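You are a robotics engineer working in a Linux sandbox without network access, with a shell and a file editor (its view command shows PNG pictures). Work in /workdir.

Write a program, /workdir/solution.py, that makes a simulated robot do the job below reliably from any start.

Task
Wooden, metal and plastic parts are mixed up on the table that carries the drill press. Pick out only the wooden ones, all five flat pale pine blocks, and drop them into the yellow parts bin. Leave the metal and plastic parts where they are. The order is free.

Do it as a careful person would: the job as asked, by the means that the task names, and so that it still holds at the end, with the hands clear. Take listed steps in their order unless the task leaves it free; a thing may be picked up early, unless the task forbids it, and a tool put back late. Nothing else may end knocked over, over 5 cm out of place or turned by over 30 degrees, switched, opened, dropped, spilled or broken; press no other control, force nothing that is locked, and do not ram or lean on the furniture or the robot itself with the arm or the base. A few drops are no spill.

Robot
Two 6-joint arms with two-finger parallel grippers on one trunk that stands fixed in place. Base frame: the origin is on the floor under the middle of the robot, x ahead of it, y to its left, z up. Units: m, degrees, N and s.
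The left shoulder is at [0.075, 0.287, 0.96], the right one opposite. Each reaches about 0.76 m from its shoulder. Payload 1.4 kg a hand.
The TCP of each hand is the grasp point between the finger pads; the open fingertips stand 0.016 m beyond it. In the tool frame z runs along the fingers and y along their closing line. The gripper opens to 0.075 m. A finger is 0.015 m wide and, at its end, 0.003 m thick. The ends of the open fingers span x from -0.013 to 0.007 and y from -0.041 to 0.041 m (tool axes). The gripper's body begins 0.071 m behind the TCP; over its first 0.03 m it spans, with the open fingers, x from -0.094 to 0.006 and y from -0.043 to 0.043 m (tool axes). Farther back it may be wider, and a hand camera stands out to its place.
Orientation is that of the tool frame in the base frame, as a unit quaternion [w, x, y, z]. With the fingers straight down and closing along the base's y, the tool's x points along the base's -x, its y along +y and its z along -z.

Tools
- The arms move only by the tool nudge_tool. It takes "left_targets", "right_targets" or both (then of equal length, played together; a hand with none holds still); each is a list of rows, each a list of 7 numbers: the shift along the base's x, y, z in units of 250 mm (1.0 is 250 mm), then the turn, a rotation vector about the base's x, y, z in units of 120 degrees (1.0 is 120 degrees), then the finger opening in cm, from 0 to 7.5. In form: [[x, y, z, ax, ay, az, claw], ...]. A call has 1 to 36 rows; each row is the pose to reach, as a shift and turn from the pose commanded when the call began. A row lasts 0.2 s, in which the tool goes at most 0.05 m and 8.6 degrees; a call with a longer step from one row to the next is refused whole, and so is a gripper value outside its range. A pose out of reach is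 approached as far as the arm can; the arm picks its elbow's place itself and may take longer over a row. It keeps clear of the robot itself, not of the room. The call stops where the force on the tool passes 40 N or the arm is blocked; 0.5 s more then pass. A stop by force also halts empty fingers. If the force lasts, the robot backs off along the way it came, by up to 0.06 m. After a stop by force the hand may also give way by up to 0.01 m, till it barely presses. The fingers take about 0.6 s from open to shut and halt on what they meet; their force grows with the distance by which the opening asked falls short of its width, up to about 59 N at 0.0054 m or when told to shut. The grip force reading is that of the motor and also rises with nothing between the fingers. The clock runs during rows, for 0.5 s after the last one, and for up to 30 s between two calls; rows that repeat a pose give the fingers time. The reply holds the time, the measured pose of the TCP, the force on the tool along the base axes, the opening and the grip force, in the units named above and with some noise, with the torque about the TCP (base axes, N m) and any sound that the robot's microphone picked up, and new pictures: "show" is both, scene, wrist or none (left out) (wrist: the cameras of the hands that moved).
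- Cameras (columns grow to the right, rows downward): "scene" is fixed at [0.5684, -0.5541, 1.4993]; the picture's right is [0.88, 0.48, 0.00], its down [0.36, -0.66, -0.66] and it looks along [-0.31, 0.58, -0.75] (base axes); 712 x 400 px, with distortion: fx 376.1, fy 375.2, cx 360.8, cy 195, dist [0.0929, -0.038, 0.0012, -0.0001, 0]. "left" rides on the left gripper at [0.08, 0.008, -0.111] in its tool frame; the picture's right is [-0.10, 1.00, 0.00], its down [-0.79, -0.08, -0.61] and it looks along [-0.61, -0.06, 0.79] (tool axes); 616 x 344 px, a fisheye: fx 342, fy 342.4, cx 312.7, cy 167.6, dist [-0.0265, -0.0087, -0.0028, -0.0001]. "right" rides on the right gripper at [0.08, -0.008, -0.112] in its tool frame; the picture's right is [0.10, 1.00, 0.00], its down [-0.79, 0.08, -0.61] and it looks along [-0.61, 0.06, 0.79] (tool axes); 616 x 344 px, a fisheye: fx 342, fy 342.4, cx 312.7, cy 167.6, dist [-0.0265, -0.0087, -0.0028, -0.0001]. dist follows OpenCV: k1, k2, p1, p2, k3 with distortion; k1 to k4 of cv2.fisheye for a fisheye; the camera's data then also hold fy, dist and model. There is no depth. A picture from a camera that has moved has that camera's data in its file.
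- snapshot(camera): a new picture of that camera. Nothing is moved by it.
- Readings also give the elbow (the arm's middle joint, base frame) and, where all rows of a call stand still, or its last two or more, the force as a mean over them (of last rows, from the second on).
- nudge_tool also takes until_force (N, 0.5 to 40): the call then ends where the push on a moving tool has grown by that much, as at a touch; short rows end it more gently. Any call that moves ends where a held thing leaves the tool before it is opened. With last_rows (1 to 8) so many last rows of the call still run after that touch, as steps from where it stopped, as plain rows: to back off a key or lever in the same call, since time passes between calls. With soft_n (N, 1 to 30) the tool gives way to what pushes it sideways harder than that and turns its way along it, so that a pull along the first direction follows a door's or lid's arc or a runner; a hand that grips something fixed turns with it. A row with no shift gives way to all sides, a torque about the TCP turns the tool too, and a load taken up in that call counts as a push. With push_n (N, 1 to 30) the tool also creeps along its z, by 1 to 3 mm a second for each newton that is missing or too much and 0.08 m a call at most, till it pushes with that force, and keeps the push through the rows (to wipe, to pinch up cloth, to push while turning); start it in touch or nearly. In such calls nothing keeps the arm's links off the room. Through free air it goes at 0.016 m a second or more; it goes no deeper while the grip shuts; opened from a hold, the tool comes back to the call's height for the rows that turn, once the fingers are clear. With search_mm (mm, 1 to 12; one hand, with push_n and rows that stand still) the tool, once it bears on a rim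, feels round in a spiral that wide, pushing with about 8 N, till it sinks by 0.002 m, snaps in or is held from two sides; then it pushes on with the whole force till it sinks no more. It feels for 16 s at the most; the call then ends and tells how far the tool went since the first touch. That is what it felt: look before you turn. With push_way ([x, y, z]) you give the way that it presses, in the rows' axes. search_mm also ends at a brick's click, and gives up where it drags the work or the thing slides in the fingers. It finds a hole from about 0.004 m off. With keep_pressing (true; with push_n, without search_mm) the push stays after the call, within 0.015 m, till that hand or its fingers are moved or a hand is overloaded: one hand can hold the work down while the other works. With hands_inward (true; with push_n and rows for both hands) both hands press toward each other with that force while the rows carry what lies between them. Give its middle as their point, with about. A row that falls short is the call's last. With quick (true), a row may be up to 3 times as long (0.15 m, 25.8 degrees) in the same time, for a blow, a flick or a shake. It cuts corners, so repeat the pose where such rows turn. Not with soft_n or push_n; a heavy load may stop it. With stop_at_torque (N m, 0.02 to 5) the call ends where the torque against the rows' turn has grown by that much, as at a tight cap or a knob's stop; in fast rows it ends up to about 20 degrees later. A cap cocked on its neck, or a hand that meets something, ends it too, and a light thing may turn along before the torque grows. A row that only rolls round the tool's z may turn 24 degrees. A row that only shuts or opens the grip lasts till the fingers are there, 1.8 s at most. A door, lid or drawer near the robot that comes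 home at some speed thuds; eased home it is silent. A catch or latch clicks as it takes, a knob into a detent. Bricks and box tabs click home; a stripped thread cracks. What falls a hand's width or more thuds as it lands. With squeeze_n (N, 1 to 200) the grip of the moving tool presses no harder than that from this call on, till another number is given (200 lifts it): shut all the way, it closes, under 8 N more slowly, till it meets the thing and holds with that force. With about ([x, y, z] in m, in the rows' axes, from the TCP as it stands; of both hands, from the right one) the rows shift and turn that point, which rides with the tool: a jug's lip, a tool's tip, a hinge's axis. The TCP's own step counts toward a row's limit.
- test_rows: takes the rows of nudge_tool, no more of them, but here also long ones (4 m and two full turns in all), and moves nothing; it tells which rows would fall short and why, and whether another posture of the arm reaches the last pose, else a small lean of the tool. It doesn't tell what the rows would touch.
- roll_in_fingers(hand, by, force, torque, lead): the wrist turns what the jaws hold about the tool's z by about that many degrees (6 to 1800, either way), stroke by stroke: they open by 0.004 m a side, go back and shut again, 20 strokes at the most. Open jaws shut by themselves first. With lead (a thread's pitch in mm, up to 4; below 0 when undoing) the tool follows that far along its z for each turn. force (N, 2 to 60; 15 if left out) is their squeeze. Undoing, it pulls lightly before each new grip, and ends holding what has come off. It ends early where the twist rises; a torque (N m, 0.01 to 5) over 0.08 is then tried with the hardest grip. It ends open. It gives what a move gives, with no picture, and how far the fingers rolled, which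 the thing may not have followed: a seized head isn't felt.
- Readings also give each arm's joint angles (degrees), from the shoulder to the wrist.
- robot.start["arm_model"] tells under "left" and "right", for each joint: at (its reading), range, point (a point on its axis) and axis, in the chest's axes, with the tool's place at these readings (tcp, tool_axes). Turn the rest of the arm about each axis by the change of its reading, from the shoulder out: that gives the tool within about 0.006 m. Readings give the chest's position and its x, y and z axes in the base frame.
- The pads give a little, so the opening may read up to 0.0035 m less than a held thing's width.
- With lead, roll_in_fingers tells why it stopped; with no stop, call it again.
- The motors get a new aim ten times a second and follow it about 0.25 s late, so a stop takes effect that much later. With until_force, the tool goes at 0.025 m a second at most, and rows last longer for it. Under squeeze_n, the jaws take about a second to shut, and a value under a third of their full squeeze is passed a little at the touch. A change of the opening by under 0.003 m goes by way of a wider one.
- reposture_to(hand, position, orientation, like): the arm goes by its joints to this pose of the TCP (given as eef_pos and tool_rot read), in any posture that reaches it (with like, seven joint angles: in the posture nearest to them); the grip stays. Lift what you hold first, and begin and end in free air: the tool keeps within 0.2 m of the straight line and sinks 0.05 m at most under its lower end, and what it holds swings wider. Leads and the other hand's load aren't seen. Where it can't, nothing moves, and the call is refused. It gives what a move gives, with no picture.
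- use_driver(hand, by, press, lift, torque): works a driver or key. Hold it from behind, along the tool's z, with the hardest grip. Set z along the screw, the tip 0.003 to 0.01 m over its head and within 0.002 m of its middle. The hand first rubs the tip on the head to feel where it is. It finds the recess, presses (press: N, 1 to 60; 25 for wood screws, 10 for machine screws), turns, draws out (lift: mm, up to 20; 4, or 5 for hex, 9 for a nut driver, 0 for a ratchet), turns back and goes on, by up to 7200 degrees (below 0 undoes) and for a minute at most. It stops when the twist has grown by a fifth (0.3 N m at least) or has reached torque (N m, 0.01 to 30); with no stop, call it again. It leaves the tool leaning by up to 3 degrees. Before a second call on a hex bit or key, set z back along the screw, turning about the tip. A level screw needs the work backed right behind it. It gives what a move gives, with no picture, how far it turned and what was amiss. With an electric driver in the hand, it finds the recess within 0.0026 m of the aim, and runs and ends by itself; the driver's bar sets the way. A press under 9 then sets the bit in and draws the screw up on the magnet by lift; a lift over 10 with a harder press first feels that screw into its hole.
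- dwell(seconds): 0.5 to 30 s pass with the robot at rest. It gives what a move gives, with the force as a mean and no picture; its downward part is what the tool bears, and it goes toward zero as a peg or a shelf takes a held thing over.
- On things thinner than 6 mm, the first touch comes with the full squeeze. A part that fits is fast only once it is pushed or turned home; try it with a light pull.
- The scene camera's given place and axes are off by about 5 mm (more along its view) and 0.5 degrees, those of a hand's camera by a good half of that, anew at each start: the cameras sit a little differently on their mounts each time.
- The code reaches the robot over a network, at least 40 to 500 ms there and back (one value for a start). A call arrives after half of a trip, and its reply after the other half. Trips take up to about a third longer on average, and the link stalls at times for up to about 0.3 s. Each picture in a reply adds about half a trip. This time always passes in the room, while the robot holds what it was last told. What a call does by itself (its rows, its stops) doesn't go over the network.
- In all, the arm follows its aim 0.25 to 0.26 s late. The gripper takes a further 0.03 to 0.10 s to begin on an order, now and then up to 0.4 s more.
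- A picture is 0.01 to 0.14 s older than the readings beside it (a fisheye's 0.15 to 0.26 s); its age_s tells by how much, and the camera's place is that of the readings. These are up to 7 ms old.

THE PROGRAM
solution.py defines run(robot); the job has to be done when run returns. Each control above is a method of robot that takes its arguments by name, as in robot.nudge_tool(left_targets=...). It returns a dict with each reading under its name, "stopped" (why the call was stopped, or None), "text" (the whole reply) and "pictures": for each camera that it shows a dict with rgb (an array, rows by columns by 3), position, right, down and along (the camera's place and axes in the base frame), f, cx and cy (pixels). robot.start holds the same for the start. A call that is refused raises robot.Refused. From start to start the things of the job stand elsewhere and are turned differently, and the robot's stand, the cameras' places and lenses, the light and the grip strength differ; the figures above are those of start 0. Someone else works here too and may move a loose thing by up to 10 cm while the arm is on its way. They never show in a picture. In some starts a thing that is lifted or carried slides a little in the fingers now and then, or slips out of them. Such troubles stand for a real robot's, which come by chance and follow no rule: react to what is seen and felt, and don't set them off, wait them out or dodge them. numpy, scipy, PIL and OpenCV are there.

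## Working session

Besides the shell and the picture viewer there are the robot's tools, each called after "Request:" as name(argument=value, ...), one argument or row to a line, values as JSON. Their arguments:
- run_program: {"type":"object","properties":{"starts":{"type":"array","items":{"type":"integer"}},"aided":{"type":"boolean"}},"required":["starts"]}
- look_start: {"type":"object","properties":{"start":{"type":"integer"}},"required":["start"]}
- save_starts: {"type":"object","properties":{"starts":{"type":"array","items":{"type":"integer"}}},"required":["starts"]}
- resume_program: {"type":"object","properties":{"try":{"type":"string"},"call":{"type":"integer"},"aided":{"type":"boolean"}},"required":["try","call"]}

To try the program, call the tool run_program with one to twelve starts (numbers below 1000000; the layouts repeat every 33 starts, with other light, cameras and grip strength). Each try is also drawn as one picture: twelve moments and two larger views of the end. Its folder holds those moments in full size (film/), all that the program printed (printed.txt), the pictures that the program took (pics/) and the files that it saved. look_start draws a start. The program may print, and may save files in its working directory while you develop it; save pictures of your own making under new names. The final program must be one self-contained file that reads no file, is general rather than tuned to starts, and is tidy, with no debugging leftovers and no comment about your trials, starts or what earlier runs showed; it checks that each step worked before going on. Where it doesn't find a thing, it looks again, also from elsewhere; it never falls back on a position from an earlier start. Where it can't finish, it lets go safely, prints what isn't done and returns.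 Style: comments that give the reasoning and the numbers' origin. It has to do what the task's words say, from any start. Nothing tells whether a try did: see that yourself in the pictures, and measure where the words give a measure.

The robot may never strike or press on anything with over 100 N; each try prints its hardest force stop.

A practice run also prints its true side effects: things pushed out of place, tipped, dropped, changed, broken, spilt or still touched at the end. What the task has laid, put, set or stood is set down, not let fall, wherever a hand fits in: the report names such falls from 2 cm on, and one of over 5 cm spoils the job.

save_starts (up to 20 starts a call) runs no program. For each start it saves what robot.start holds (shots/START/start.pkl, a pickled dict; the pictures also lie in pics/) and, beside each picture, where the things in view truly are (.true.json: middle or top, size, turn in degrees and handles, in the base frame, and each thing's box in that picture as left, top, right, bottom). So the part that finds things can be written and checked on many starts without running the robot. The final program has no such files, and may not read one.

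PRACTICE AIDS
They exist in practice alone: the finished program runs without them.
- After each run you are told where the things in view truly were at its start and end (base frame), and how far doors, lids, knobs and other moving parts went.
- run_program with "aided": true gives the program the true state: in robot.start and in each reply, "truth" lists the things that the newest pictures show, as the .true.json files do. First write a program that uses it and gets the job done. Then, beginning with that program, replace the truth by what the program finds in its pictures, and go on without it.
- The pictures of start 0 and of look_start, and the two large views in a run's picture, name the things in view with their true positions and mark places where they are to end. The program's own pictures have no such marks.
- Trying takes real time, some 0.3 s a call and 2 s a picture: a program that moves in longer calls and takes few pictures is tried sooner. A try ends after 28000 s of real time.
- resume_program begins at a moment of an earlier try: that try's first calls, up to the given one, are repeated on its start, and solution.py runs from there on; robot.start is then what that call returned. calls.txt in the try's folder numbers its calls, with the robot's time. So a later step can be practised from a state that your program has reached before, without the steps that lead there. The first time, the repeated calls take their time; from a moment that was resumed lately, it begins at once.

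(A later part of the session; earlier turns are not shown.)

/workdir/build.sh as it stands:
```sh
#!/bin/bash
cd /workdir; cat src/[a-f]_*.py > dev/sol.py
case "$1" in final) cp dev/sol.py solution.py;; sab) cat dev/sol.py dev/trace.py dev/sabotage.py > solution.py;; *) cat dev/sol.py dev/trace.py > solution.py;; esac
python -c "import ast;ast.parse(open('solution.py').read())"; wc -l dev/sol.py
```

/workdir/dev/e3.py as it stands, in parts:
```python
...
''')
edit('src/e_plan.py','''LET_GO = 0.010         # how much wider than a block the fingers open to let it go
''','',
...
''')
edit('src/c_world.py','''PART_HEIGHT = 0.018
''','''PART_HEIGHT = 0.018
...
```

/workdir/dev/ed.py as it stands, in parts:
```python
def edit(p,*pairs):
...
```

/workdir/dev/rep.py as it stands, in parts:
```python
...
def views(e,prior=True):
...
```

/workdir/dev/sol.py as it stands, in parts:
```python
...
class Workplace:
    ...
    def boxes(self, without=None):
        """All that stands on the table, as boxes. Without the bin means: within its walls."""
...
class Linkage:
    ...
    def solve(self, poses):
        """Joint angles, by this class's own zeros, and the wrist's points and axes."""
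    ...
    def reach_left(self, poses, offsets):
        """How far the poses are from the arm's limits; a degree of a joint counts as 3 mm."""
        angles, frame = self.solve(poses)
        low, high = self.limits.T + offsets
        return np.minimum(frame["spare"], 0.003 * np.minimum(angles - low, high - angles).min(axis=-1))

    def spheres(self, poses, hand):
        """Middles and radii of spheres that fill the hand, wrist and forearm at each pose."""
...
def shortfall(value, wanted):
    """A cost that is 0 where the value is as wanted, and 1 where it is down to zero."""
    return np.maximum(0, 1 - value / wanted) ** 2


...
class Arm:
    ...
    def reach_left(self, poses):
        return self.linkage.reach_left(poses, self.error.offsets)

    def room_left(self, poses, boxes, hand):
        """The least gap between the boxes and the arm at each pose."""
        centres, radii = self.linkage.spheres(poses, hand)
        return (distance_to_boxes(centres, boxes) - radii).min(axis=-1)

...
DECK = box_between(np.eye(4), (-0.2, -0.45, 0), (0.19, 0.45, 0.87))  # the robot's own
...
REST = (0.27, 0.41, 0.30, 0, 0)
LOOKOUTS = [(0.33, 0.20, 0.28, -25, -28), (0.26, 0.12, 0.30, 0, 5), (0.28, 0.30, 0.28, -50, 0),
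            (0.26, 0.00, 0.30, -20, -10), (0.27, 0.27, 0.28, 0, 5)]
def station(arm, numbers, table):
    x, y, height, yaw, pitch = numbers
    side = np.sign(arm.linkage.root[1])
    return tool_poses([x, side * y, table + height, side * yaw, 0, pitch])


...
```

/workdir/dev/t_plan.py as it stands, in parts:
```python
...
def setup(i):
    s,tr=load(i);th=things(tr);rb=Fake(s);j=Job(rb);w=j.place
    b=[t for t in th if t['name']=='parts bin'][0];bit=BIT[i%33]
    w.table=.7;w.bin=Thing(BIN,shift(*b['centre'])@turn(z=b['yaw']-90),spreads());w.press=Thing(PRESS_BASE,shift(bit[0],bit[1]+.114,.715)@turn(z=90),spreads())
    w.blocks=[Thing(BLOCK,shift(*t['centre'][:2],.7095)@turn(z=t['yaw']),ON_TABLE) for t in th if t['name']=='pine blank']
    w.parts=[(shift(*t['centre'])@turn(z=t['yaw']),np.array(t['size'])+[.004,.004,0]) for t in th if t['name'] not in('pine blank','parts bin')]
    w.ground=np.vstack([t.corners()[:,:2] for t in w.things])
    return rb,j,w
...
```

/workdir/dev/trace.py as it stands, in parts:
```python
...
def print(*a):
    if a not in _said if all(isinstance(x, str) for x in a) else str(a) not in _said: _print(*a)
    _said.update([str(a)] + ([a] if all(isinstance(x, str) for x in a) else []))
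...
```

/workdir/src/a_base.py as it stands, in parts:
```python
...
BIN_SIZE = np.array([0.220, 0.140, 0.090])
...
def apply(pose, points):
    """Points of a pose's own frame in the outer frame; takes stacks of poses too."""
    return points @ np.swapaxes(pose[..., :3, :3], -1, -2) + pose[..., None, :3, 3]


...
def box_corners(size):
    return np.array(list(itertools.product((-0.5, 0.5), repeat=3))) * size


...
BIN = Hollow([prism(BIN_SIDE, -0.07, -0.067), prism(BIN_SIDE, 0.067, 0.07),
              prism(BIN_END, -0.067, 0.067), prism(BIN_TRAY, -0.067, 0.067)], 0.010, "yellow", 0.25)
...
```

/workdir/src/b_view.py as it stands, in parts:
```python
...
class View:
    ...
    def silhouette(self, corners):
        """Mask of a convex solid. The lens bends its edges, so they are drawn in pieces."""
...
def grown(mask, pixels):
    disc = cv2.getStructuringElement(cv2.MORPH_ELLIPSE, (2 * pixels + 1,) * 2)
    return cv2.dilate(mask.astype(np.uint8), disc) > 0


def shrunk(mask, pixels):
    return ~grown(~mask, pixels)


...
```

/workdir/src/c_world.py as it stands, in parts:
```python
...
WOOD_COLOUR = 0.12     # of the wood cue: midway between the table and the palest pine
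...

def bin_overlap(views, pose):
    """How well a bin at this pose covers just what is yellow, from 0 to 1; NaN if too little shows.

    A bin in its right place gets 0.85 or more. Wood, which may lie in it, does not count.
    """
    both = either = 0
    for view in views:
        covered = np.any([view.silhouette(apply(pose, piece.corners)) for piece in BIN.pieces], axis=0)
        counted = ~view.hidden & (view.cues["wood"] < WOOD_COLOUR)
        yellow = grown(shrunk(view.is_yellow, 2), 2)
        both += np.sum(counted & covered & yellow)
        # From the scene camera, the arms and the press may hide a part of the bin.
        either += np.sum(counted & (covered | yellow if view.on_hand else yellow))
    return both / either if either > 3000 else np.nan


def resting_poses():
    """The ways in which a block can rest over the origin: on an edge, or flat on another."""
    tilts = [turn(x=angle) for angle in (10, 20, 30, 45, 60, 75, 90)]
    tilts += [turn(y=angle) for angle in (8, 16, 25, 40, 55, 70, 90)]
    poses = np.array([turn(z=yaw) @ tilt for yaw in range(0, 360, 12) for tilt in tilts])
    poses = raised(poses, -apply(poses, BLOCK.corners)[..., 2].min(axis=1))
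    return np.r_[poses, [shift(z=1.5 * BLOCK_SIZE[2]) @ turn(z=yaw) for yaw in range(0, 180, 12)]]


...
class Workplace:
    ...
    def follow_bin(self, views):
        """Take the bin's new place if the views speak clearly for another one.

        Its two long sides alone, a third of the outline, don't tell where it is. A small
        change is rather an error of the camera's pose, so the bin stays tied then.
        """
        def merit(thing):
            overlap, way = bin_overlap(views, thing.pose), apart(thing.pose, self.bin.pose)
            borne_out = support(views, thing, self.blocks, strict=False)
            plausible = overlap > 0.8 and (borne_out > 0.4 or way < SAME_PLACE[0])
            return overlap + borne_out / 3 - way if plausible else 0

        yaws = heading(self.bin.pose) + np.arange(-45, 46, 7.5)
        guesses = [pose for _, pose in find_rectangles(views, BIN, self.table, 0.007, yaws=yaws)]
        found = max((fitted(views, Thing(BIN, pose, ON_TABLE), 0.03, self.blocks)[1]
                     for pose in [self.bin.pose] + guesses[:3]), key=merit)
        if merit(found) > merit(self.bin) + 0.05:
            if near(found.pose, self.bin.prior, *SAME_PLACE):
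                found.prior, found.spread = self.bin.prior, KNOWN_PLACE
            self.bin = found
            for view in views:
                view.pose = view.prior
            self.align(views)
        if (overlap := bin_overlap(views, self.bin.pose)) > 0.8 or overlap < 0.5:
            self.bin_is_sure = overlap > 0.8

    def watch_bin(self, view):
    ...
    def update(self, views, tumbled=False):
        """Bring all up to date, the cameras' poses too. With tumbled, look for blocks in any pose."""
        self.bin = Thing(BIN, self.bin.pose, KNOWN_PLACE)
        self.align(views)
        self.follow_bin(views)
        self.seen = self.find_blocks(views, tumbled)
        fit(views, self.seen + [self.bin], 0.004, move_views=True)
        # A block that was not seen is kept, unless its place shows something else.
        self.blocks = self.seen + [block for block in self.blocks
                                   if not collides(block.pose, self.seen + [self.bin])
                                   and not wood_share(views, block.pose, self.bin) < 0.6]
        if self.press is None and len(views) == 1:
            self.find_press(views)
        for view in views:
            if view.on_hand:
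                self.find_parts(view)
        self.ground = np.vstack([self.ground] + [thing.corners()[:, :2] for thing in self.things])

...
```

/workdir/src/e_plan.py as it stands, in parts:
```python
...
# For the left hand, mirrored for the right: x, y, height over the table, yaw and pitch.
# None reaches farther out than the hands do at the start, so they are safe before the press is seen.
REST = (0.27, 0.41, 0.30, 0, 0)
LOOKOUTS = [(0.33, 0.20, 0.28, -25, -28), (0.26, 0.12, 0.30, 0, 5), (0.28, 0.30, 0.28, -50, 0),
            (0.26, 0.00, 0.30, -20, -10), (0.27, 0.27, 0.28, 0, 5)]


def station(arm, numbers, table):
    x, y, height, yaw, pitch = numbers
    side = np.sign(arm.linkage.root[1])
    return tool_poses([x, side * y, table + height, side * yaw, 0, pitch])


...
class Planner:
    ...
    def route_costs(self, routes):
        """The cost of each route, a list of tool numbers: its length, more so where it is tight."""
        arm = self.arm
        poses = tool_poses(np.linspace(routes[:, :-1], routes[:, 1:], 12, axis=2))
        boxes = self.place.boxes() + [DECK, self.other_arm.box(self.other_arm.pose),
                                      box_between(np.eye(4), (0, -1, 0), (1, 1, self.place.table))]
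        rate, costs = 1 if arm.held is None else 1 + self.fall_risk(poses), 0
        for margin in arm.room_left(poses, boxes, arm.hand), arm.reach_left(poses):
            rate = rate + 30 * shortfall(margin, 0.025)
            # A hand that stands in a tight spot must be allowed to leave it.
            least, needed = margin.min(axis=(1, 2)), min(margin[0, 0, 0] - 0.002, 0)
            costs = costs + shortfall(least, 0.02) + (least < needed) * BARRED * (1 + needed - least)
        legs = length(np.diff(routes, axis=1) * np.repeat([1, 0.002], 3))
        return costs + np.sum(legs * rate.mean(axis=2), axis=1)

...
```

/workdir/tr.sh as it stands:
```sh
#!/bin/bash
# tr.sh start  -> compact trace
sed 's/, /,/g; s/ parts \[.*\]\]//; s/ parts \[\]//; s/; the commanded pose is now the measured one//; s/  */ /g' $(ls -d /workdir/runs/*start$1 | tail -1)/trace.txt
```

View /workdir/pics/z.png

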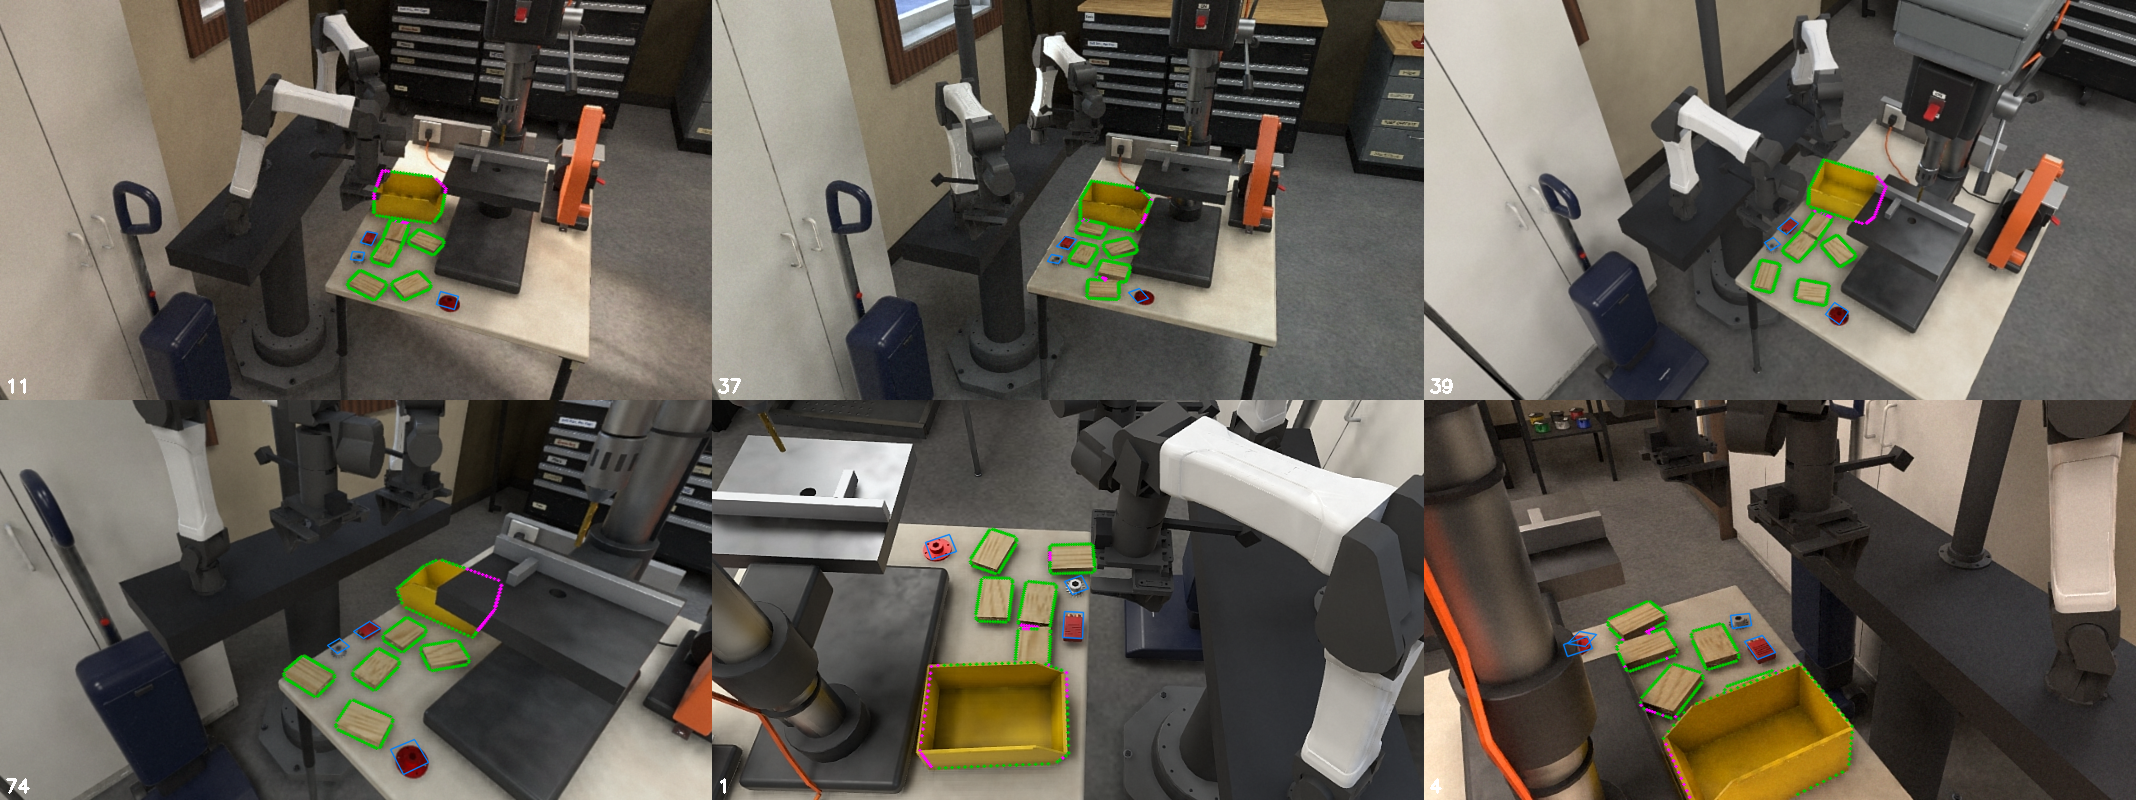

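```bash
cd /workdir/dev && export OPENBLAS_NUM_THREADS=1 && python - <<'E'
from ed import edit
edit('src/c_world.py',
('def bin_overlap(views, pose):','def resting_poses'),'''def bin_overlap(views, pose):
    """How well a bin at this pose covers just what is yellow, from 0 to 1; NaN if too little shows.

    A bin in its right place gets 0.85 or more. Wood, which may lie in it, does not count.
    """
    both = either = 0
    for view in views:
        covered = np.any([view.silhouette(apply(pose, part.corners)) for part in BIN.pieces], axis=0)
        yellow = grown(shrunk(view.is_yellow, 2), 2)
        counted = ~view.hidden & (view.cues["wood"] < WOOD_COLOUR)
        if not view.on_hand:
            # Here the arms and the press may hide a part of it, and the room has its own yellow.
            counted &= yellow & view.silhouette(apply(pose, box_corners(BIN_SIZE + [0.2, 0.2, 0])))
        both += np.sum(counted & covered & yellow)
        either += np.sum(counted & (covered | yellow))
    return both / either if either > (3000 if views[0].on_hand else 700) else np.nan


''',
'''        if (overlap := bin_overlap(views, self.bin.pose)) > 0.8 or overlap < 0.5:
            self.bin_is_sure = overlap > 0.8
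''','',
'''        self.follow_bin(views)
        self.seen =''','''        self.follow_bin(views)
        if (overlap := bin_overlap(views, self.bin.pose)) > 0.8 or overlap < 0.5:
            self.bin_is_sure = overlap > 0.8
        self.seen =''')
E
cd .. && ./build.sh && cd dev && python t_world.py | awk '{printf "%s %s | ", $1,$(NF-1)}'; python t_plan.py 1 2 10 | cut -c1-420
```

```text
1772 dev/sol.py
0 1 | 1 6 | 2 1 | 3 0 | 4 1 | 5 1 | 6 0 | 7 1 | 8 1 | 9 1 | 10 0 | 11 1 | 12 1 | 13 1 | 14 0 | 15 0 | 16 1 | 17 2 | 18 2 | 19 2 | 33 2 | 34 1 | 35 0 | 36 2 | 37 1 | 38 1 | 39 2 | 40 1 | 41 0 | 42 1 | 43 0 | 44 1 | 45 1 | 46 1 | 47 1 | 48 1 | 49 0 | 50 2 | 51 1 | 52 1 | 66 1 | 67 2 | 68 1 | 69 2 | 70 2 | 71 1 | 72 1 | 73 2 | 74 1 | 75 1 | 76 1 | 77 1 | 78 1 | 79 0 | 80 0 | 81 1 | 82 0 | 83 1 | 84 2 | 85 1 | 1: L0.4/-0 (x-53 z11 p-12) L1.0/-24 (x46 z19 p-0) R0.3/12 ->[47 -8] L0.1/-24 (x-53 z21 p-24) R0.1/-24 ->[47 -8] L0.1/-24 (x46 z38 p-0) SLIDEr[ 39 -19][ 32 -15]/-0 R0.1/-12 ->[47 -6] L0.1/-24 (x-53 z40 p-24) calls 172 7s Done: all five blocks are in the bin. | 
2: L0.2/-0 (x-53 z2 p-0) L0.7/-24 (x46 z20 p-12) R0.1/-0 ->[ 41 -12] L0.1/-24 (x-53 z21 p-24) R0.0/-12 ->[43 -4] L0.0/-12 (x46 z26 p-6) SLIDEr[53 -7][-70  -7]/15 L0.7/12* (x-53 z40 p12) calls 154 7s Done: all five blocks are in the bin. | 
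10: SLIDEr[39 -3][ -1 -20]/-0 L0.5/-12* (x-53 z7 p-18) R0.0/-12 ->[41 -8] L0.1/-24 (x46 z19 p-0) R0.0/-12 ->[ 43 -10] L0.1/-24 (x-53 z21 p-24) R0.0/-12 ->[ 43 -10] L0.1/-24 (x46 z38 p-0) SLIDEr[54 -9][-69 -11]/15 R0.3/-36 ->[41 -8] L0.1/-24 (x-53 z40 p-24) calls 206 10s Done: all five blocks are in the bin. | 
```

Request:
run_program(
  starts=[15,10,101,106],
  aided=true,
)

```text
start 15: the program ran to its end; ended at 328 s after 257 calls; force stops 0; side effects: none; picture: runs/014_start15/film.png
truly, at the start (base frame, m): pine blank middle [0.4, -0.247, 0.709], turned 8.0 degrees; parts bin middle [0.49, 0.175, 0.745], turned 90.0 degrees; pine blank middle [0.408, 0.044, 0.709], turned -178.0 degrees; pine blank middle [0.45, -0.085, 0.709], turned 85.0 degrees; pine blank middle [0.575, -0.119, 0.709], turned 69.0 degrees; pine blank middle [0.558, 0.022, 0.709], turned -162.0 degrees; sprocket middle [0.38, -0.135, 0.707], turned 90.0 degrees; battery connector middle [0.38, -0.035, 0.708], turned 90.0 degrees
truly, at the end (base frame, m): pine blank middle [0.533, 0.173, 0.742], turned 0.0 degrees; parts bin middle [0.49, 0.175, 0.745], turned 90.0 degrees; pine blank middle [0.442, 0.176, 0.732], turned 180.0 degrees; pine blank middle [0.439, 0.177, 0.751], turned -180.0 degrees; drill press plug middle [0.44, 0.555, 0.772], turned 0.0 degrees; sprocket middle [0.38, -0.135, 0.707], turned 90.0 degrees; drill press cord middle [0.579, 0.405, 0.706]; vacuum cleaner power button middle [-0.065, -0.48, 0.72], slid to -0.0 (shut 0.0, open 0.002)
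truly, parts that move: vacuum cleaner power button slides from 0 (shut) to 2 (open) mm: -0 at the start, -0 to -0 on the way, -0 at the end; drill bit turns from 0 (shut) to 360 (open) degrees: 0 at the start, 0 to 0 on the way, 0 at the end
Done: all five blocks are in the bin.
cpu 28 looks 41

start 10: the program ran to its end; ended at 467 s after 332 calls; force stops 0; side effects: none; picture: runs/014_start10/film.png
truly, at the start (base frame, m): pine blank middle [0.4, -0.276, 0.709], turned 90.0 degrees; parts bin middle [0.421, 0.09, 0.745], turned -87.0 degrees; pine blank middle [0.389, -0.032, 0.709], turned -2.0 degrees; pine blank middle [0.426, -0.155, 0.709], turned 59.0 degrees; pine blank middle [0.504, -0.291, 0.709], turned 77.0 degrees; pine blank middle [0.535, -0.089, 0.709], turned 69.0 degrees; sprocket middle [0.33, -0.226, 0.707], turned 90.0 degrees; battery connector middle [0.33, -0.126, 0.708], turned 90.0 degrees
truly, at the end (base frame, m): pine blank middle [0.469, 0.098, 0.732], turned -176.0 degrees; parts bin middle [0.421, 0.09, 0.745], turned -87.0 degrees; pine blank middle [0.379, 0.09, 0.713], turned 3.0 degrees; pine blank middle [0.373, 0.086, 0.732], turned -177.0 degrees; pine blank middle [0.462, 0.095, 0.751], turned 3.0 degrees; drill press plug middle [0.39, 0.505, 0.772], turned 0.0 degrees; sprocket middle [0.33, -0.226, 0.707], turned 90.0 degrees; drill press cord middle [0.529, 0.355, 0.706]; battery connector middle [0.33, -0.126, 0.708], turned 90.0 degrees; belt sander plug middle [0.63, 0.505, 0.772], turned 0.0 degrees
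truly, parts that move: drill bit turns from 0 (shut) to 360 (open) degrees: 0 at the start, 0 to 0 on the way, 0 at the end
Done: all five blocks are in the bin.
cpu 37 looks 51

start 101: the program ran to its end; ended at 395 s after 255 calls; force stops 0; side effects: none; picture: runs/014_start101/film.png
truly, at the start (base frame, m): pine blank middle [0.357, -0.263, 0.709], turned 24.0 degrees; parts bin middle [0.44, 0.14, 0.745], turned 90.0 degrees; pine blank middle [0.429, 0.001, 0.709], turned 93.0 degrees; pine blank middle [0.4, -0.12, 0.709], turned 85.0 degrees; pine blank middle [0.488, -0.19, 0.709], turned -96.0 degrees; pine blank middle [0.533, -0.071, 0.709], turned 66.0 degrees; battery connector middle [0.33, -0.07, 0.708], turned 90.0 degrees; sprocket middle [0.33, -0.17, 0.707], turned 90.0 degrees; wheel hub middle [0.62, -0.25, 0.709], turned 90.0 degrees
truly, at the end (base frame, m): pine blank middle [0.48, 0.139, 0.742], turned 0.0 degrees; parts bin middle [0.44, 0.14, 0.745], turned 90.0 degrees; pine blank middle [0.389, 0.142, 0.713], turned 179.0 degrees; pine blank middle [0.482, 0.139, 0.713], turned 180.0 degrees; pine blank middle [0.392, 0.138, 0.732], turned 0.0 degrees; pine blank middle [0.396, 0.138, 0.761], turned 2.0 degrees; drill press plug middle [0.39, 0.505, 0.772], turned 0.0 degrees; sprocket middle [0.33, -0.17, 0.707], turned 90.0 degrees; drill press cord middle [0.529, 0.355, 0.706]; belt sander plug middle [0.63, 0.505, 0.772], turned 0.0 degrees
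truly, parts that move: drill bit turns from 0 (shut) to 360 (open) degrees: 0 at the start, 0 to 0 on the way, 0 at the end
Setback: there is no free path.
Done: all five blocks are in the bin.
cpu 32 looks 41

start 106: the program ran to its end; ended at 357 s after 234 calls; force stops 0; side effects: none; picture: runs/014_start106/film.png
truly, at the start (base frame, m): pine blank middle [0.318, -0.292, 0.709], turned -180.0 degrees; parts bin middle [0.398, 0.106, 0.745], turned -53.0 degrees; pine blank middle [0.35, -0.077, 0.709], turned 93.0 degrees; pine blank middle [0.35, -0.177, 0.709], turned 85.0 degrees; pine blank middle [0.467, -0.252, 0.709], turned 151.0 degrees; pine blank middle [0.462, -0.135, 0.709], turned -3.0 degrees; sprocket middle [0.28, -0.227, 0.707], turned 90.0 degrees; battery connector middle [0.28, -0.127, 0.708], turned 90.0 degrees; wheel hub middle [0.57, -0.307, 0.709], turned 90.0 degrees; drill bit middle [0.65, -0.09, 1.209], turned to 0.0 degrees (shut 0.0, open 360.0)
truly, at the end (base frame, m): pine blank middle [0.44, 0.14, 0.751], turned -144.0 degrees; parts bin middle [0.398, 0.106, 0.745], turned -53.0 degrees; pine blank middle [0.441, 0.138, 0.713], turned -141.0 degrees; pine blank middle [0.435, 0.134, 0.732], turned -142.0 degrees; pine blank middle [0.358, 0.077, 0.732], turned -143.0 degrees; pine blank middle [0.37, 0.08, 0.713], turned 39.0 degrees; drill press plug middle [0.34, 0.505, 0.772], turned 0.0 degrees; sprocket middle [0.28, -0.227, 0.707], turned 90.0 degrees; drill press cord middle [0.479, 0.355, 0.706]; belt sander plug middle [0.58, 0.505, 0.772], turned 0.0 degrees; battery connector middle [0.28, -0.127, 0.708], turned 90.0 degrees; wheel hub middle [0.57, -0.307, 0.709],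 turned 90.0 degrees
truly, parts that move: drill bit turns from 0 (shut) to 360 (open) degrees: 0 at the start, 0 to 0 on the way, 0 at the end
Done: all five blocks are in the bin.
cpu 28 looks 39
```

```bash
cd /workdir && ./tr.sh 101 | grep -B14 -A14 SETBACK | cut -c1-260; for s in 15 10 101 106; do ./tr.sh $s | grep SCENE; done
```

```text
 359.3 l n 5 at [399,139,830,0,0,13] lag [-3,-1,-7] F [1.1,-1.3,-2.2] w 0.0693 
 360.5 l n 2 at [399,139,830,0,0,13] lag [-3,-1,-7] F [1.5,-0.7,-2.3] w 0.0749 
 look 37 corr [-0.1 -0.1 -0.5 -0. -0. -0. ] seen [] kept [] marks [(440,141,1),(700,32,91)]
SURVEY []
 366.5 l n21 at [268,410,993,0,0,0] lag [-2,0,-1] F [-4.1,-1.3,-2.4] w 0.0749 
 369.7 r n12 at [331,-199,975,25,0,-28] lag [1,1,1] F [1.1,0.5,1.5] w 0.0749 
 look 38 corr [-1.7 -3.4 0.7 0.1 -0. 0.2] seen [] kept [] marks [(441,143,0),(700,32,91)]
 374.1 r n12 at [269,-408,994,0,0,0] lag [-1,2,0] F [-2.2,1.6,-2.6] w 0.0749 
 378.5 l n18 at [328,200,973,-25,0,-28] lag [-2,0,-2] F [-2.3,1.5,-3.1] w 0.0749 
 look 39 corr [ 3.3 -1.3 5. -0.6 -0.9 0.3] seen [] kept [] marks [(439,143,-1),(700,32,91)]
 384.0 l n18 at [268,408,994,0,0,0] lag [-2,-2,0] F [-4.0,-0.8,-2.0] w 0.0749 
 389.0 r n21 at [259,-120,995,0,0,4] lag [-1,0,0] F [-2.9,-1.1,-2.2] w 0.0749 
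 look 40 corr [-0.3 -0.1 0.5 0.1 -0.2 -0.1] seen [] kept [] marks [(440,143,0),(700,32,91)]
 395.3 r n22 at [269,-410,995,0,0,-1] lag [-1,0,0] F [-4.1,0.4,-1.4] w 0.0749 
SETBACK ('there is no free path',)
WITHDRAW []
```

```bash
cd /workdir/dev && export OPENBLAS_NUM_THREADS=1 && python - <<'E'
from t_plan import *
np.set_printoptions(precision=1,suppress=True,linewidth=200)
rb,j,w=setup(2)
a=j.arms[0]
print(a.linkage.limits.T)
for n in [REST]+LOOKOUTS+[(0.27,.41,.28,0,-12),(0.26,.12,.26,0,0),(.28,.30,.27,-50,-5),(.27,.27,.26,0,0),(0.26,0,.29,-20,-10)]:
    p=station(a,n,0.71); print(n,a.linkage.solve(p)[0],(a.reach_left(p)/.003).round(1), (a.room_left(p,[DECK],a.hand)*1e3).round(), a.linkage.spheres(p,a.hand)[0][:,0].max().round(3))
for i in range(20):
    rb,j,w=setup(i)
    print(i,[[int(a.room_left(station(a,n,.7),w.boxes(),a.hand)*1e3) for n in [REST]+LOOKOUTS] for a in j.arms])
E
```

```text
[[-173.   -88.   -11.8  -74.2  -88.  -118. ]
 [ 148.   118.   161.2  101.8   88.   118. ]]
(0.27, 0.41, 0.3, 0, 0) [23.4  1.4 82.6 96.  -0.  23.4] 5.7 144.0 0.38
(0.33, 0.2, 0.28, -25, -28) [-19.5 -12.6 101.4  63.3  -2.6   4.8] 38.4 161.0 0.409
(0.26, 0.12, 0.3, 0, 5) [-34.8  10.8  73.2 100.1  -2.9 -34.7] 1.6 139.0 0.377
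(0.28, 0.3, 0.28, -50, 0) [-7.7 -4.6 93.  91.7 -0.  42.3] 10.1 117.0 0.388
(0.26, 0.0, 0.3, -20, -10) [-55.   20.9  58.1  92.8   5.7 -34.6] 9.0 134.0 0.36
(0.27, 0.27, 0.28, 0, 5) [-6.4  1.  88.6 95.4 -0.6 -6.3] 6.4 127.0 0.4
(0.27, 0.41, 0.28, 0, -12) [26.7 -8.9 95.7 82.4 -5.4 26.2] 19.4 128.0 0.352
(0.26, 0.12, 0.26, 0, 0) [-36.4   6.8  85.8  87.3   0.  -36.4] 14.4 105.0 0.362
(0.28, 0.3, 0.27, -50, -5) [-5.3 -8.  97.5 86.9 -3.5 44.5] 14.9 109.0 0.384
(0.27, 0.27, 0.26, 0, 0) [-6.7 -3.4 96.4 87.   0.  -6.7] 14.7 111.0 0.385
(0.26, 0, 0.29, -20, -10) [-55.   20.5  61.   90.3   5.7 -34.6] 11.4 125.0 0.36
0 [[231, 173, 139, 186, 199, 182], [264, 161, 139, 156, 199, 141]]
1 [[265, 176, 189, 210, 229, 202], [302, 209, 189, 202, 242, 186]]
2 [[256, 173, 143, 199, 199, 183], [233, 150, 139, 140, 199, 122]]
3 [[253, 169, 94, 164, 149, 146], [193, 100, 89, 92, 149, 74]]
4 [[253, 169, 94, 164, 149, 146], [193, 100, 89, 92, 149, 74]]
5 [[234, 173, 139, 188, 199, 182], [264, 161, 139, 156, 199, 141]]
6 [[253, 169, 94, 164, 149, 146], [193, 100, 89, 92, 149, 74]]
7 [[253, 169, 94, 164, 149, 146], [193, 100, 89, 92, 149, 74]]
8 [[219, 142, 89, 162, 149, 142], [229, 114, 89, 113, 149, 100]]
9 [[290, 173, 143, 214, 195, 192], [233, 150, 139, 140, 199, 122]]
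10 [[290, 173, 143, 214, 198, 192], [233, 150, 139, 140, 199, 122]]
11 [[253, 173, 139, 192, 199, 178], [264, 161, 139, 156, 199, 141]]
12 [[241, 173, 139, 192, 199, 189], [264, 161, 139, 156, 199, 141]]
13 [[229, 173, 139, 184, 199, 184], [264, 161, 139, 156, 199, 141]]
14 [[233, 173, 139, 188, 199, 182], [264, 161, 139, 156, 199, 141]]
15 [[252, 175, 189, 200, 229, 202], [290, 209, 189, 202, 240, 186]]
16 [[248, 175, 189, 197, 232, 202], [302, 209, 189, 202, 243, 186]]
17 [[230, 173, 139, 181, 199, 175], [264, 161, 139, 156, 199, 141]]
18 [[270, 174, 143, 209, 199, 189], [233, 150, 139, 140, 199, 122]]
19 [[245, 173, 139, 184, 199, 174], [264, 161, 139, 156, 199, 141]]
```

```bash
cd /workdir/dev && export OPENBLAS_NUM_THREADS=1 && python - <<'E'
from ed import edit
edit('src/e_plan.py',
('# None reaches farther','def station'),'''# None reaches farther out than the hands do at the start, so they are safe before the press
# is seen, and all leave each joint 14 degrees or more for its offset.
REST = (0.27, 0.41, 0.28, 0, -12)
LOOKOUTS = [(0.33, 0.20, 0.28, -25, -28), (0.26, 0.12, 0.26, 0, 0), (0.28, 0.30, 0.27, -50, -5),
            (0.26, 0.00, 0.27, -20, -10), (0.27, 0.27, 0.26, 0, 0)]


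''',
'''        for margin in arm.room_left(poses, boxes, arm.hand), arm.reach_left(poses):
            rate = rate + 30 * shortfall(margin, 0.025)
            # A hand that stands in a tight spot must be allowed to leave it.
            least, needed = margin.min(axis=(1, 2)), min(margin[0, 0, 0] - 0.002, 0)
''','''        # To fall a little short of a pose does no harm; to touch something does.
        for margin, bound in (arm.room_left(poses, boxes, arm.hand), 0), (arm.reach_left(poses), -0.01):
            rate = rate + 30 * shortfall(margin, 0.025)
            # A hand that stands in a tight spot must be allowed to leave it.
            least, needed = margin.min(axis=(1, 2)), min(margin[0, 0, 0] - 0.002, bound)
''')
E
cd .. && ./build.sh sab && sed -i 's/    n = job.in_bin\n//' dev/sabotage.py
```

```text
1774 dev/sol.py
```

Request:
run_program(
  starts=[15,16,6,1,9,13],
  aided=true,
)

```text
start 15: the program ran to its end; ended at 515 s after 388 calls; force stops 0; side effects: none; picture: runs/015_start15/film.png
truly, at the start (base frame, m): pine blank middle [0.4, -0.247, 0.709], turned 8.0 degrees; parts bin middle [0.49, 0.175, 0.745], turned 90.0 degrees; pine blank middle [0.408, 0.044, 0.709], turned -178.0 degrees; pine blank middle [0.45, -0.085, 0.709], turned 85.0 degrees; pine blank middle [0.575, -0.119, 0.709], turned 69.0 degrees; pine blank middle [0.558, 0.022, 0.709], turned -162.0 degrees; sprocket middle [0.38, -0.135, 0.707], turned 90.0 degrees; battery connector middle [0.38, -0.035, 0.708], turned 90.0 degrees
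truly, at the end (base frame, m): pine blank middle [0.536, 0.175, 0.732], turned -1.0 degrees; parts bin middle [0.49, 0.175, 0.745], turned 90.0 degrees; pine blank middle [0.44, 0.176, 0.713], turned 179.0 degrees; pine blank middle [0.437, 0.139, 0.729], turned 0.0 degrees; pine blank middle [0.527, 0.177, 0.751], turned -179.0 degrees; pine blank middle [0.531, 0.178, 0.713], turned 179.0 degrees; drill press plug middle [0.44, 0.555, 0.772], turned 0.0 degrees; sprocket middle [0.38, -0.135, 0.707], turned 90.0 degrees; drill press cord middle [0.579, 0.405, 0.706]; vacuum cleaner power button middle [-0.065, -0.48, 0.72], slid to -0.0 (shut 0.0, open 0.002)
truly, parts that move: vacuum cleaner power button slides from 0 (shut) to 2 (open) mm: -0 at the start, -0 to -0 on the way, -0 at the end; drill bit turns from 0 (shut) to 360 (open) degrees: 0 at the start, 0 to 0 on the way, 0 at the end
Setback: there is no free path.
Setback: sabotage: rim.
Setback: sabotage: part.
Setback: a block is no longer where it was.
Setback: sabotage: inside.
Done: all five blocks are in the bin.
cpu 44 looks 60

start 16: the program ran to its end; ended at 474 s after 341 calls; force stops 0; side effects: none; picture: runs/015_start16/film.png
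truly, at the start (base frame, m): pine blank middle [0.459, -0.187, 0.709], turned 102.0 degrees; parts bin middle [0.49, 0.184, 0.745], turned 90.0 degrees; pine blank middle [0.391, 0.051, 0.709], turned -14.0 degrees; pine blank middle [0.45, -0.076, 0.709], turned 85.0 degrees; pine blank middle [0.556, -0.096, 0.709], turned 103.0 degrees; pine blank middle [0.563, 0.051, 0.709], turned 174.0 degrees; battery connector middle [0.38, -0.026, 0.708], turned 90.0 degrees; sprocket middle [0.38, -0.126, 0.707], turned 90.0 degrees
truly, at the end (base frame, m): pine blank middle [0.543, 0.17, 0.732], turned 105.0 degrees; parts bin middle [0.49, 0.184, 0.745], turned 90.0 degrees; pine blank middle [0.439, 0.182, 0.713], turned 0.0 degrees; pine blank middle [0.441, 0.195, 0.732], turned -180.0 degrees; pine blank middle [0.542, 0.184, 0.751], turned 180.0 degrees; pine blank middle [0.531, 0.181, 0.713], turned 180.0 degrees; drill press plug middle [0.44, 0.555, 0.772], turned 0.0 degrees; sprocket middle [0.38, -0.126, 0.707], turned 90.0 degrees; drill press cord middle [0.579, 0.405, 0.706]
truly, parts that move: vacuum cleaner power button slides from 0 (shut) to 2 (open) mm: -0 at the start, -0 to -0 on the way, -0 at the end; drill bit turns from 0 (shut) to 360 (open) degrees: 0 at the start, 0 to 0 on the way, 0 at the end
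Setback: sabotage: part.
Setback: a block is no longer where it was.
Setback: sabotage: block.
Setback: sabotage: inside.
Done: all five blocks are in the bin.
cpu 43 looks 55

start 6: the program ran to its end; ended at 437 s after 298 calls; force stops 0; side effects: none; picture: runs/015_start6/film.png
truly, at the start (base frame, m): pine blank middle [0.327, -0.271, 0.709], turned 110.0 degrees; parts bin middle [0.373, 0.122, 0.745], turned 101.0 degrees; pine blank middle [0.35, -0.026, 0.709], turned 93.0 degrees; pine blank middle [0.35, -0.126, 0.709], turned 85.0 degrees; pine blank middle [0.468, -0.24, 0.709], turned 23.0 degrees; pine blank middle [0.458, -0.071, 0.709], turned 159.0 degrees; sprocket middle [0.28, -0.176, 0.707], turned 90.0 degrees; battery connector middle [0.28, -0.076, 0.708], turned 90.0 degrees; wheel hub middle [0.57, -0.256, 0.709], turned 90.0 degrees
truly, at the end (base frame, m): pine blank middle [0.418, 0.131, 0.777], turned -172.0 degrees; parts bin middle [0.373, 0.122, 0.745], turned 101.0 degrees; pine blank middle [0.319, 0.117, 0.713], turned -165.0 degrees; pine blank middle [0.423, 0.129, 0.737], turned -169.0 degrees; pine blank middle [0.43, 0.13, 0.755], turned 10.0 degrees; pine blank middle [0.402, 0.103, 0.725], turned -160.0 degrees; drill press plug middle [0.34, 0.505, 0.772], turned 0.0 degrees; drill press cord middle [0.479, 0.355, 0.706]; sprocket middle [0.28, -0.176, 0.707], turned 90.0 degrees; belt sander plug middle [0.58, 0.505, 0.772], turned 0.0 degrees; battery connector middle [0.28, -0.076, 0.708], turned 90.0 degrees; wheel hub middle [0.57, -0.256, 0.709], turned 90.0 degrees
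truly, parts that move: drill bit turns from 0 (shut) to 360 (open) degrees: 0 at the start, 0 to 0 on the way, 0 at the end
Setback: sabotage: block.
Setback: sabotage: inside.
Setback: a block is no longer where it was.
Setback: stopped in row 4 (right hand): the held thing left the tool; the commanded pose is now the measured one.
Done: all five blocks are in the bin.
cpu 34 looks 53

start 1: the program ran to its end; ended at 1003 s after 517 calls; force stops 0; side effects: none; picture: runs/015_start1/film.png
truly, at the start (base frame, m): pine blank middle [0.39, -0.192, 0.709], turned 5.0 degrees; parts bin middle [0.496, 0.161, 0.745], turned -85.0 degrees; pine blank middle [0.45, 0.023, 0.709], turned 93.0 degrees; pine blank middle [0.45, -0.077, 0.709], turned 85.0 degrees; pine blank middle [0.552, -0.203, 0.709], turned 71.0 degrees; pine blank middle [0.535, -0.084, 0.709], turned -89.0 degrees; sprocket middle [0.38, -0.127, 0.707], turned 90.0 degrees; battery connector middle [0.38, -0.027, 0.708], turned 90.0 degrees
truly, at the end (base frame, m): pine blank middle [0.553, 0.165, 0.751], turned 4.0 degrees; parts bin middle [0.496, 0.161, 0.745], turned -85.0 degrees; pine blank middle [0.55, 0.167, 0.713], turned -174.0 degrees; pine blank middle [0.455, 0.164, 0.713], turned -172.0 degrees; pine blank middle [0.553, 0.166, 0.732], turned -175.0 degrees; pine blank middle [0.505, 0.105, 0.734], turned 5.0 degrees; drill press plug middle [0.44, 0.555, 0.772], turned 0.0 degrees; sprocket middle [0.38, -0.127, 0.707], turned 90.0 degrees; drill press cord middle [0.579, 0.405, 0.706]
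truly, parts that move: vacuum cleaner power button slides from 0 (shut) to 2 (open) mm: -0 at the start, -0 to -0 on the way, -0 at the end; drill bit turns from 0 (shut) to 360 (open) degrees: 0 at the start, 0 to 0 on the way, 0 at the end
Setback: sabotage: block.
Setback: a block is no longer where it was.
Setback: sabotage: part.
Setback: the bin is not seen under the hand.
Setback: sabotage: inside.
Setback: sabotage: rim.
Done: all five blocks are in the bin.
cpu 89 looks 102

start 9: the program ran to its end; ended at 467 s after 345 calls; force stops 0; side effects: none; picture: runs/015_start9/film.png
truly, at the start (base frame, m): pine blank middle [0.4, -0.274, 0.709], turned 90.0 degrees; parts bin middle [0.41, 0.083, 0.745], turned -88.0 degrees; pine blank middle [0.4, -0.074, 0.709], turned 93.0 degrees; pine blank middle [0.4, -0.174, 0.709], turned 85.0 degrees; pine blank middle [0.523, -0.233, 0.709], turned -71.0 degrees; pine blank middle [0.483, -0.088, 0.709], turned 97.0 degrees; sprocket middle [0.33, -0.224, 0.707], turned 90.0 degrees; battery connector middle [0.33, -0.124, 0.708], turned 90.0 degrees
truly, at the end (base frame, m): pine blank middle [0.371, 0.075, 0.732], turned 176.0 degrees; parts bin middle [0.409, 0.083, 0.745], turned -88.0 degrees; pine blank middle [0.371, 0.079, 0.713], turned 0.0 degrees; pine blank middle [0.463, 0.079, 0.751], turned 180.0 degrees; pine blank middle [0.466, 0.085, 0.732], turned -179.0 degrees; drill press plug middle [0.39, 0.505, 0.772], turned 0.0 degrees; sprocket middle [0.33, -0.224, 0.707], turned 90.0 degrees; drill press cord middle [0.529, 0.355, 0.706]; battery connector middle [0.33, -0.124, 0.708], turned 90.0 degrees; belt sander plug middle [0.63, 0.505, 0.772], turned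 0.0 degrees
truly, parts that move: drill bit turns from 0 (shut) to 360 (open) degrees: 0 at the start, 0 to 0 on the way, 0 at the end
Setback: sabotage: block.
Setback: sabotage: inside.
Setback: sabotage: rim.
Done: all five blocks are in the bin.
cpu 40 looks 57

start 13: the program ran to its end; ended at 510 s after 291 calls; force stops 0; side effects: none; picture: runs/015_start13/film.png
truly, at the start (base frame, m): pine blank middle [0.4, -0.224, 0.709], turned 90.0 degrees; parts bin middle [0.439, 0.175, 0.745], turned 70.0 degrees; pine blank middle [0.418, -0.011, 0.709], turned 98.0 degrees; pine blank middle [0.4, -0.124, 0.709], turned 85.0 degrees; pine blank middle [0.497, -0.181, 0.709], turned 178.0 degrees; pine blank middle [0.526, -0.028, 0.709], turned -118.0 degrees; sprocket middle [0.33, -0.174, 0.707], turned 90.0 degrees; battery connector middle [0.33, -0.074, 0.708], turned 90.0 degrees; wheel hub middle [0.62, -0.254, 0.709], turned 90.0 degrees
truly, at the end (base frame, m): pine blank middle [0.477, 0.16, 0.751], turned 81.0 degrees; parts bin middle [0.439, 0.175, 0.745], turned 70.0 degrees; pine blank middle [0.392, 0.195, 0.713], turned 160.0 degrees; pine blank middle [0.477, 0.164, 0.713], turned 160.0 degrees; pine blank middle [0.39, 0.196, 0.732], turned 161.0 degrees; pine blank middle [0.486, 0.161, 0.732], turned -20.0 degrees; drill press plug middle [0.39, 0.555, 0.772], turned 0.0 degrees; drill press cord middle [0.529, 0.405, 0.706]; sprocket middle [0.33, -0.174, 0.707], turned 90.0 degrees; battery connector middle [0.329, -0.074, 0.708], turned 90.0 degrees; belt sander plug middle [0.63, 0.555, 0.772], turned 0.0 degrees
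truly, parts that move: drill bit turns from 0 (shut) to 360 (open) degrees: 0 at the start, 0 to 0 on the way, 0 at the end
Setback: sabotage: part.
Setback: the bin is not seen under the hand.
Setback: sabotage: inside.
Done: all five blocks are in the bin.
cpu 36 looks 48
```

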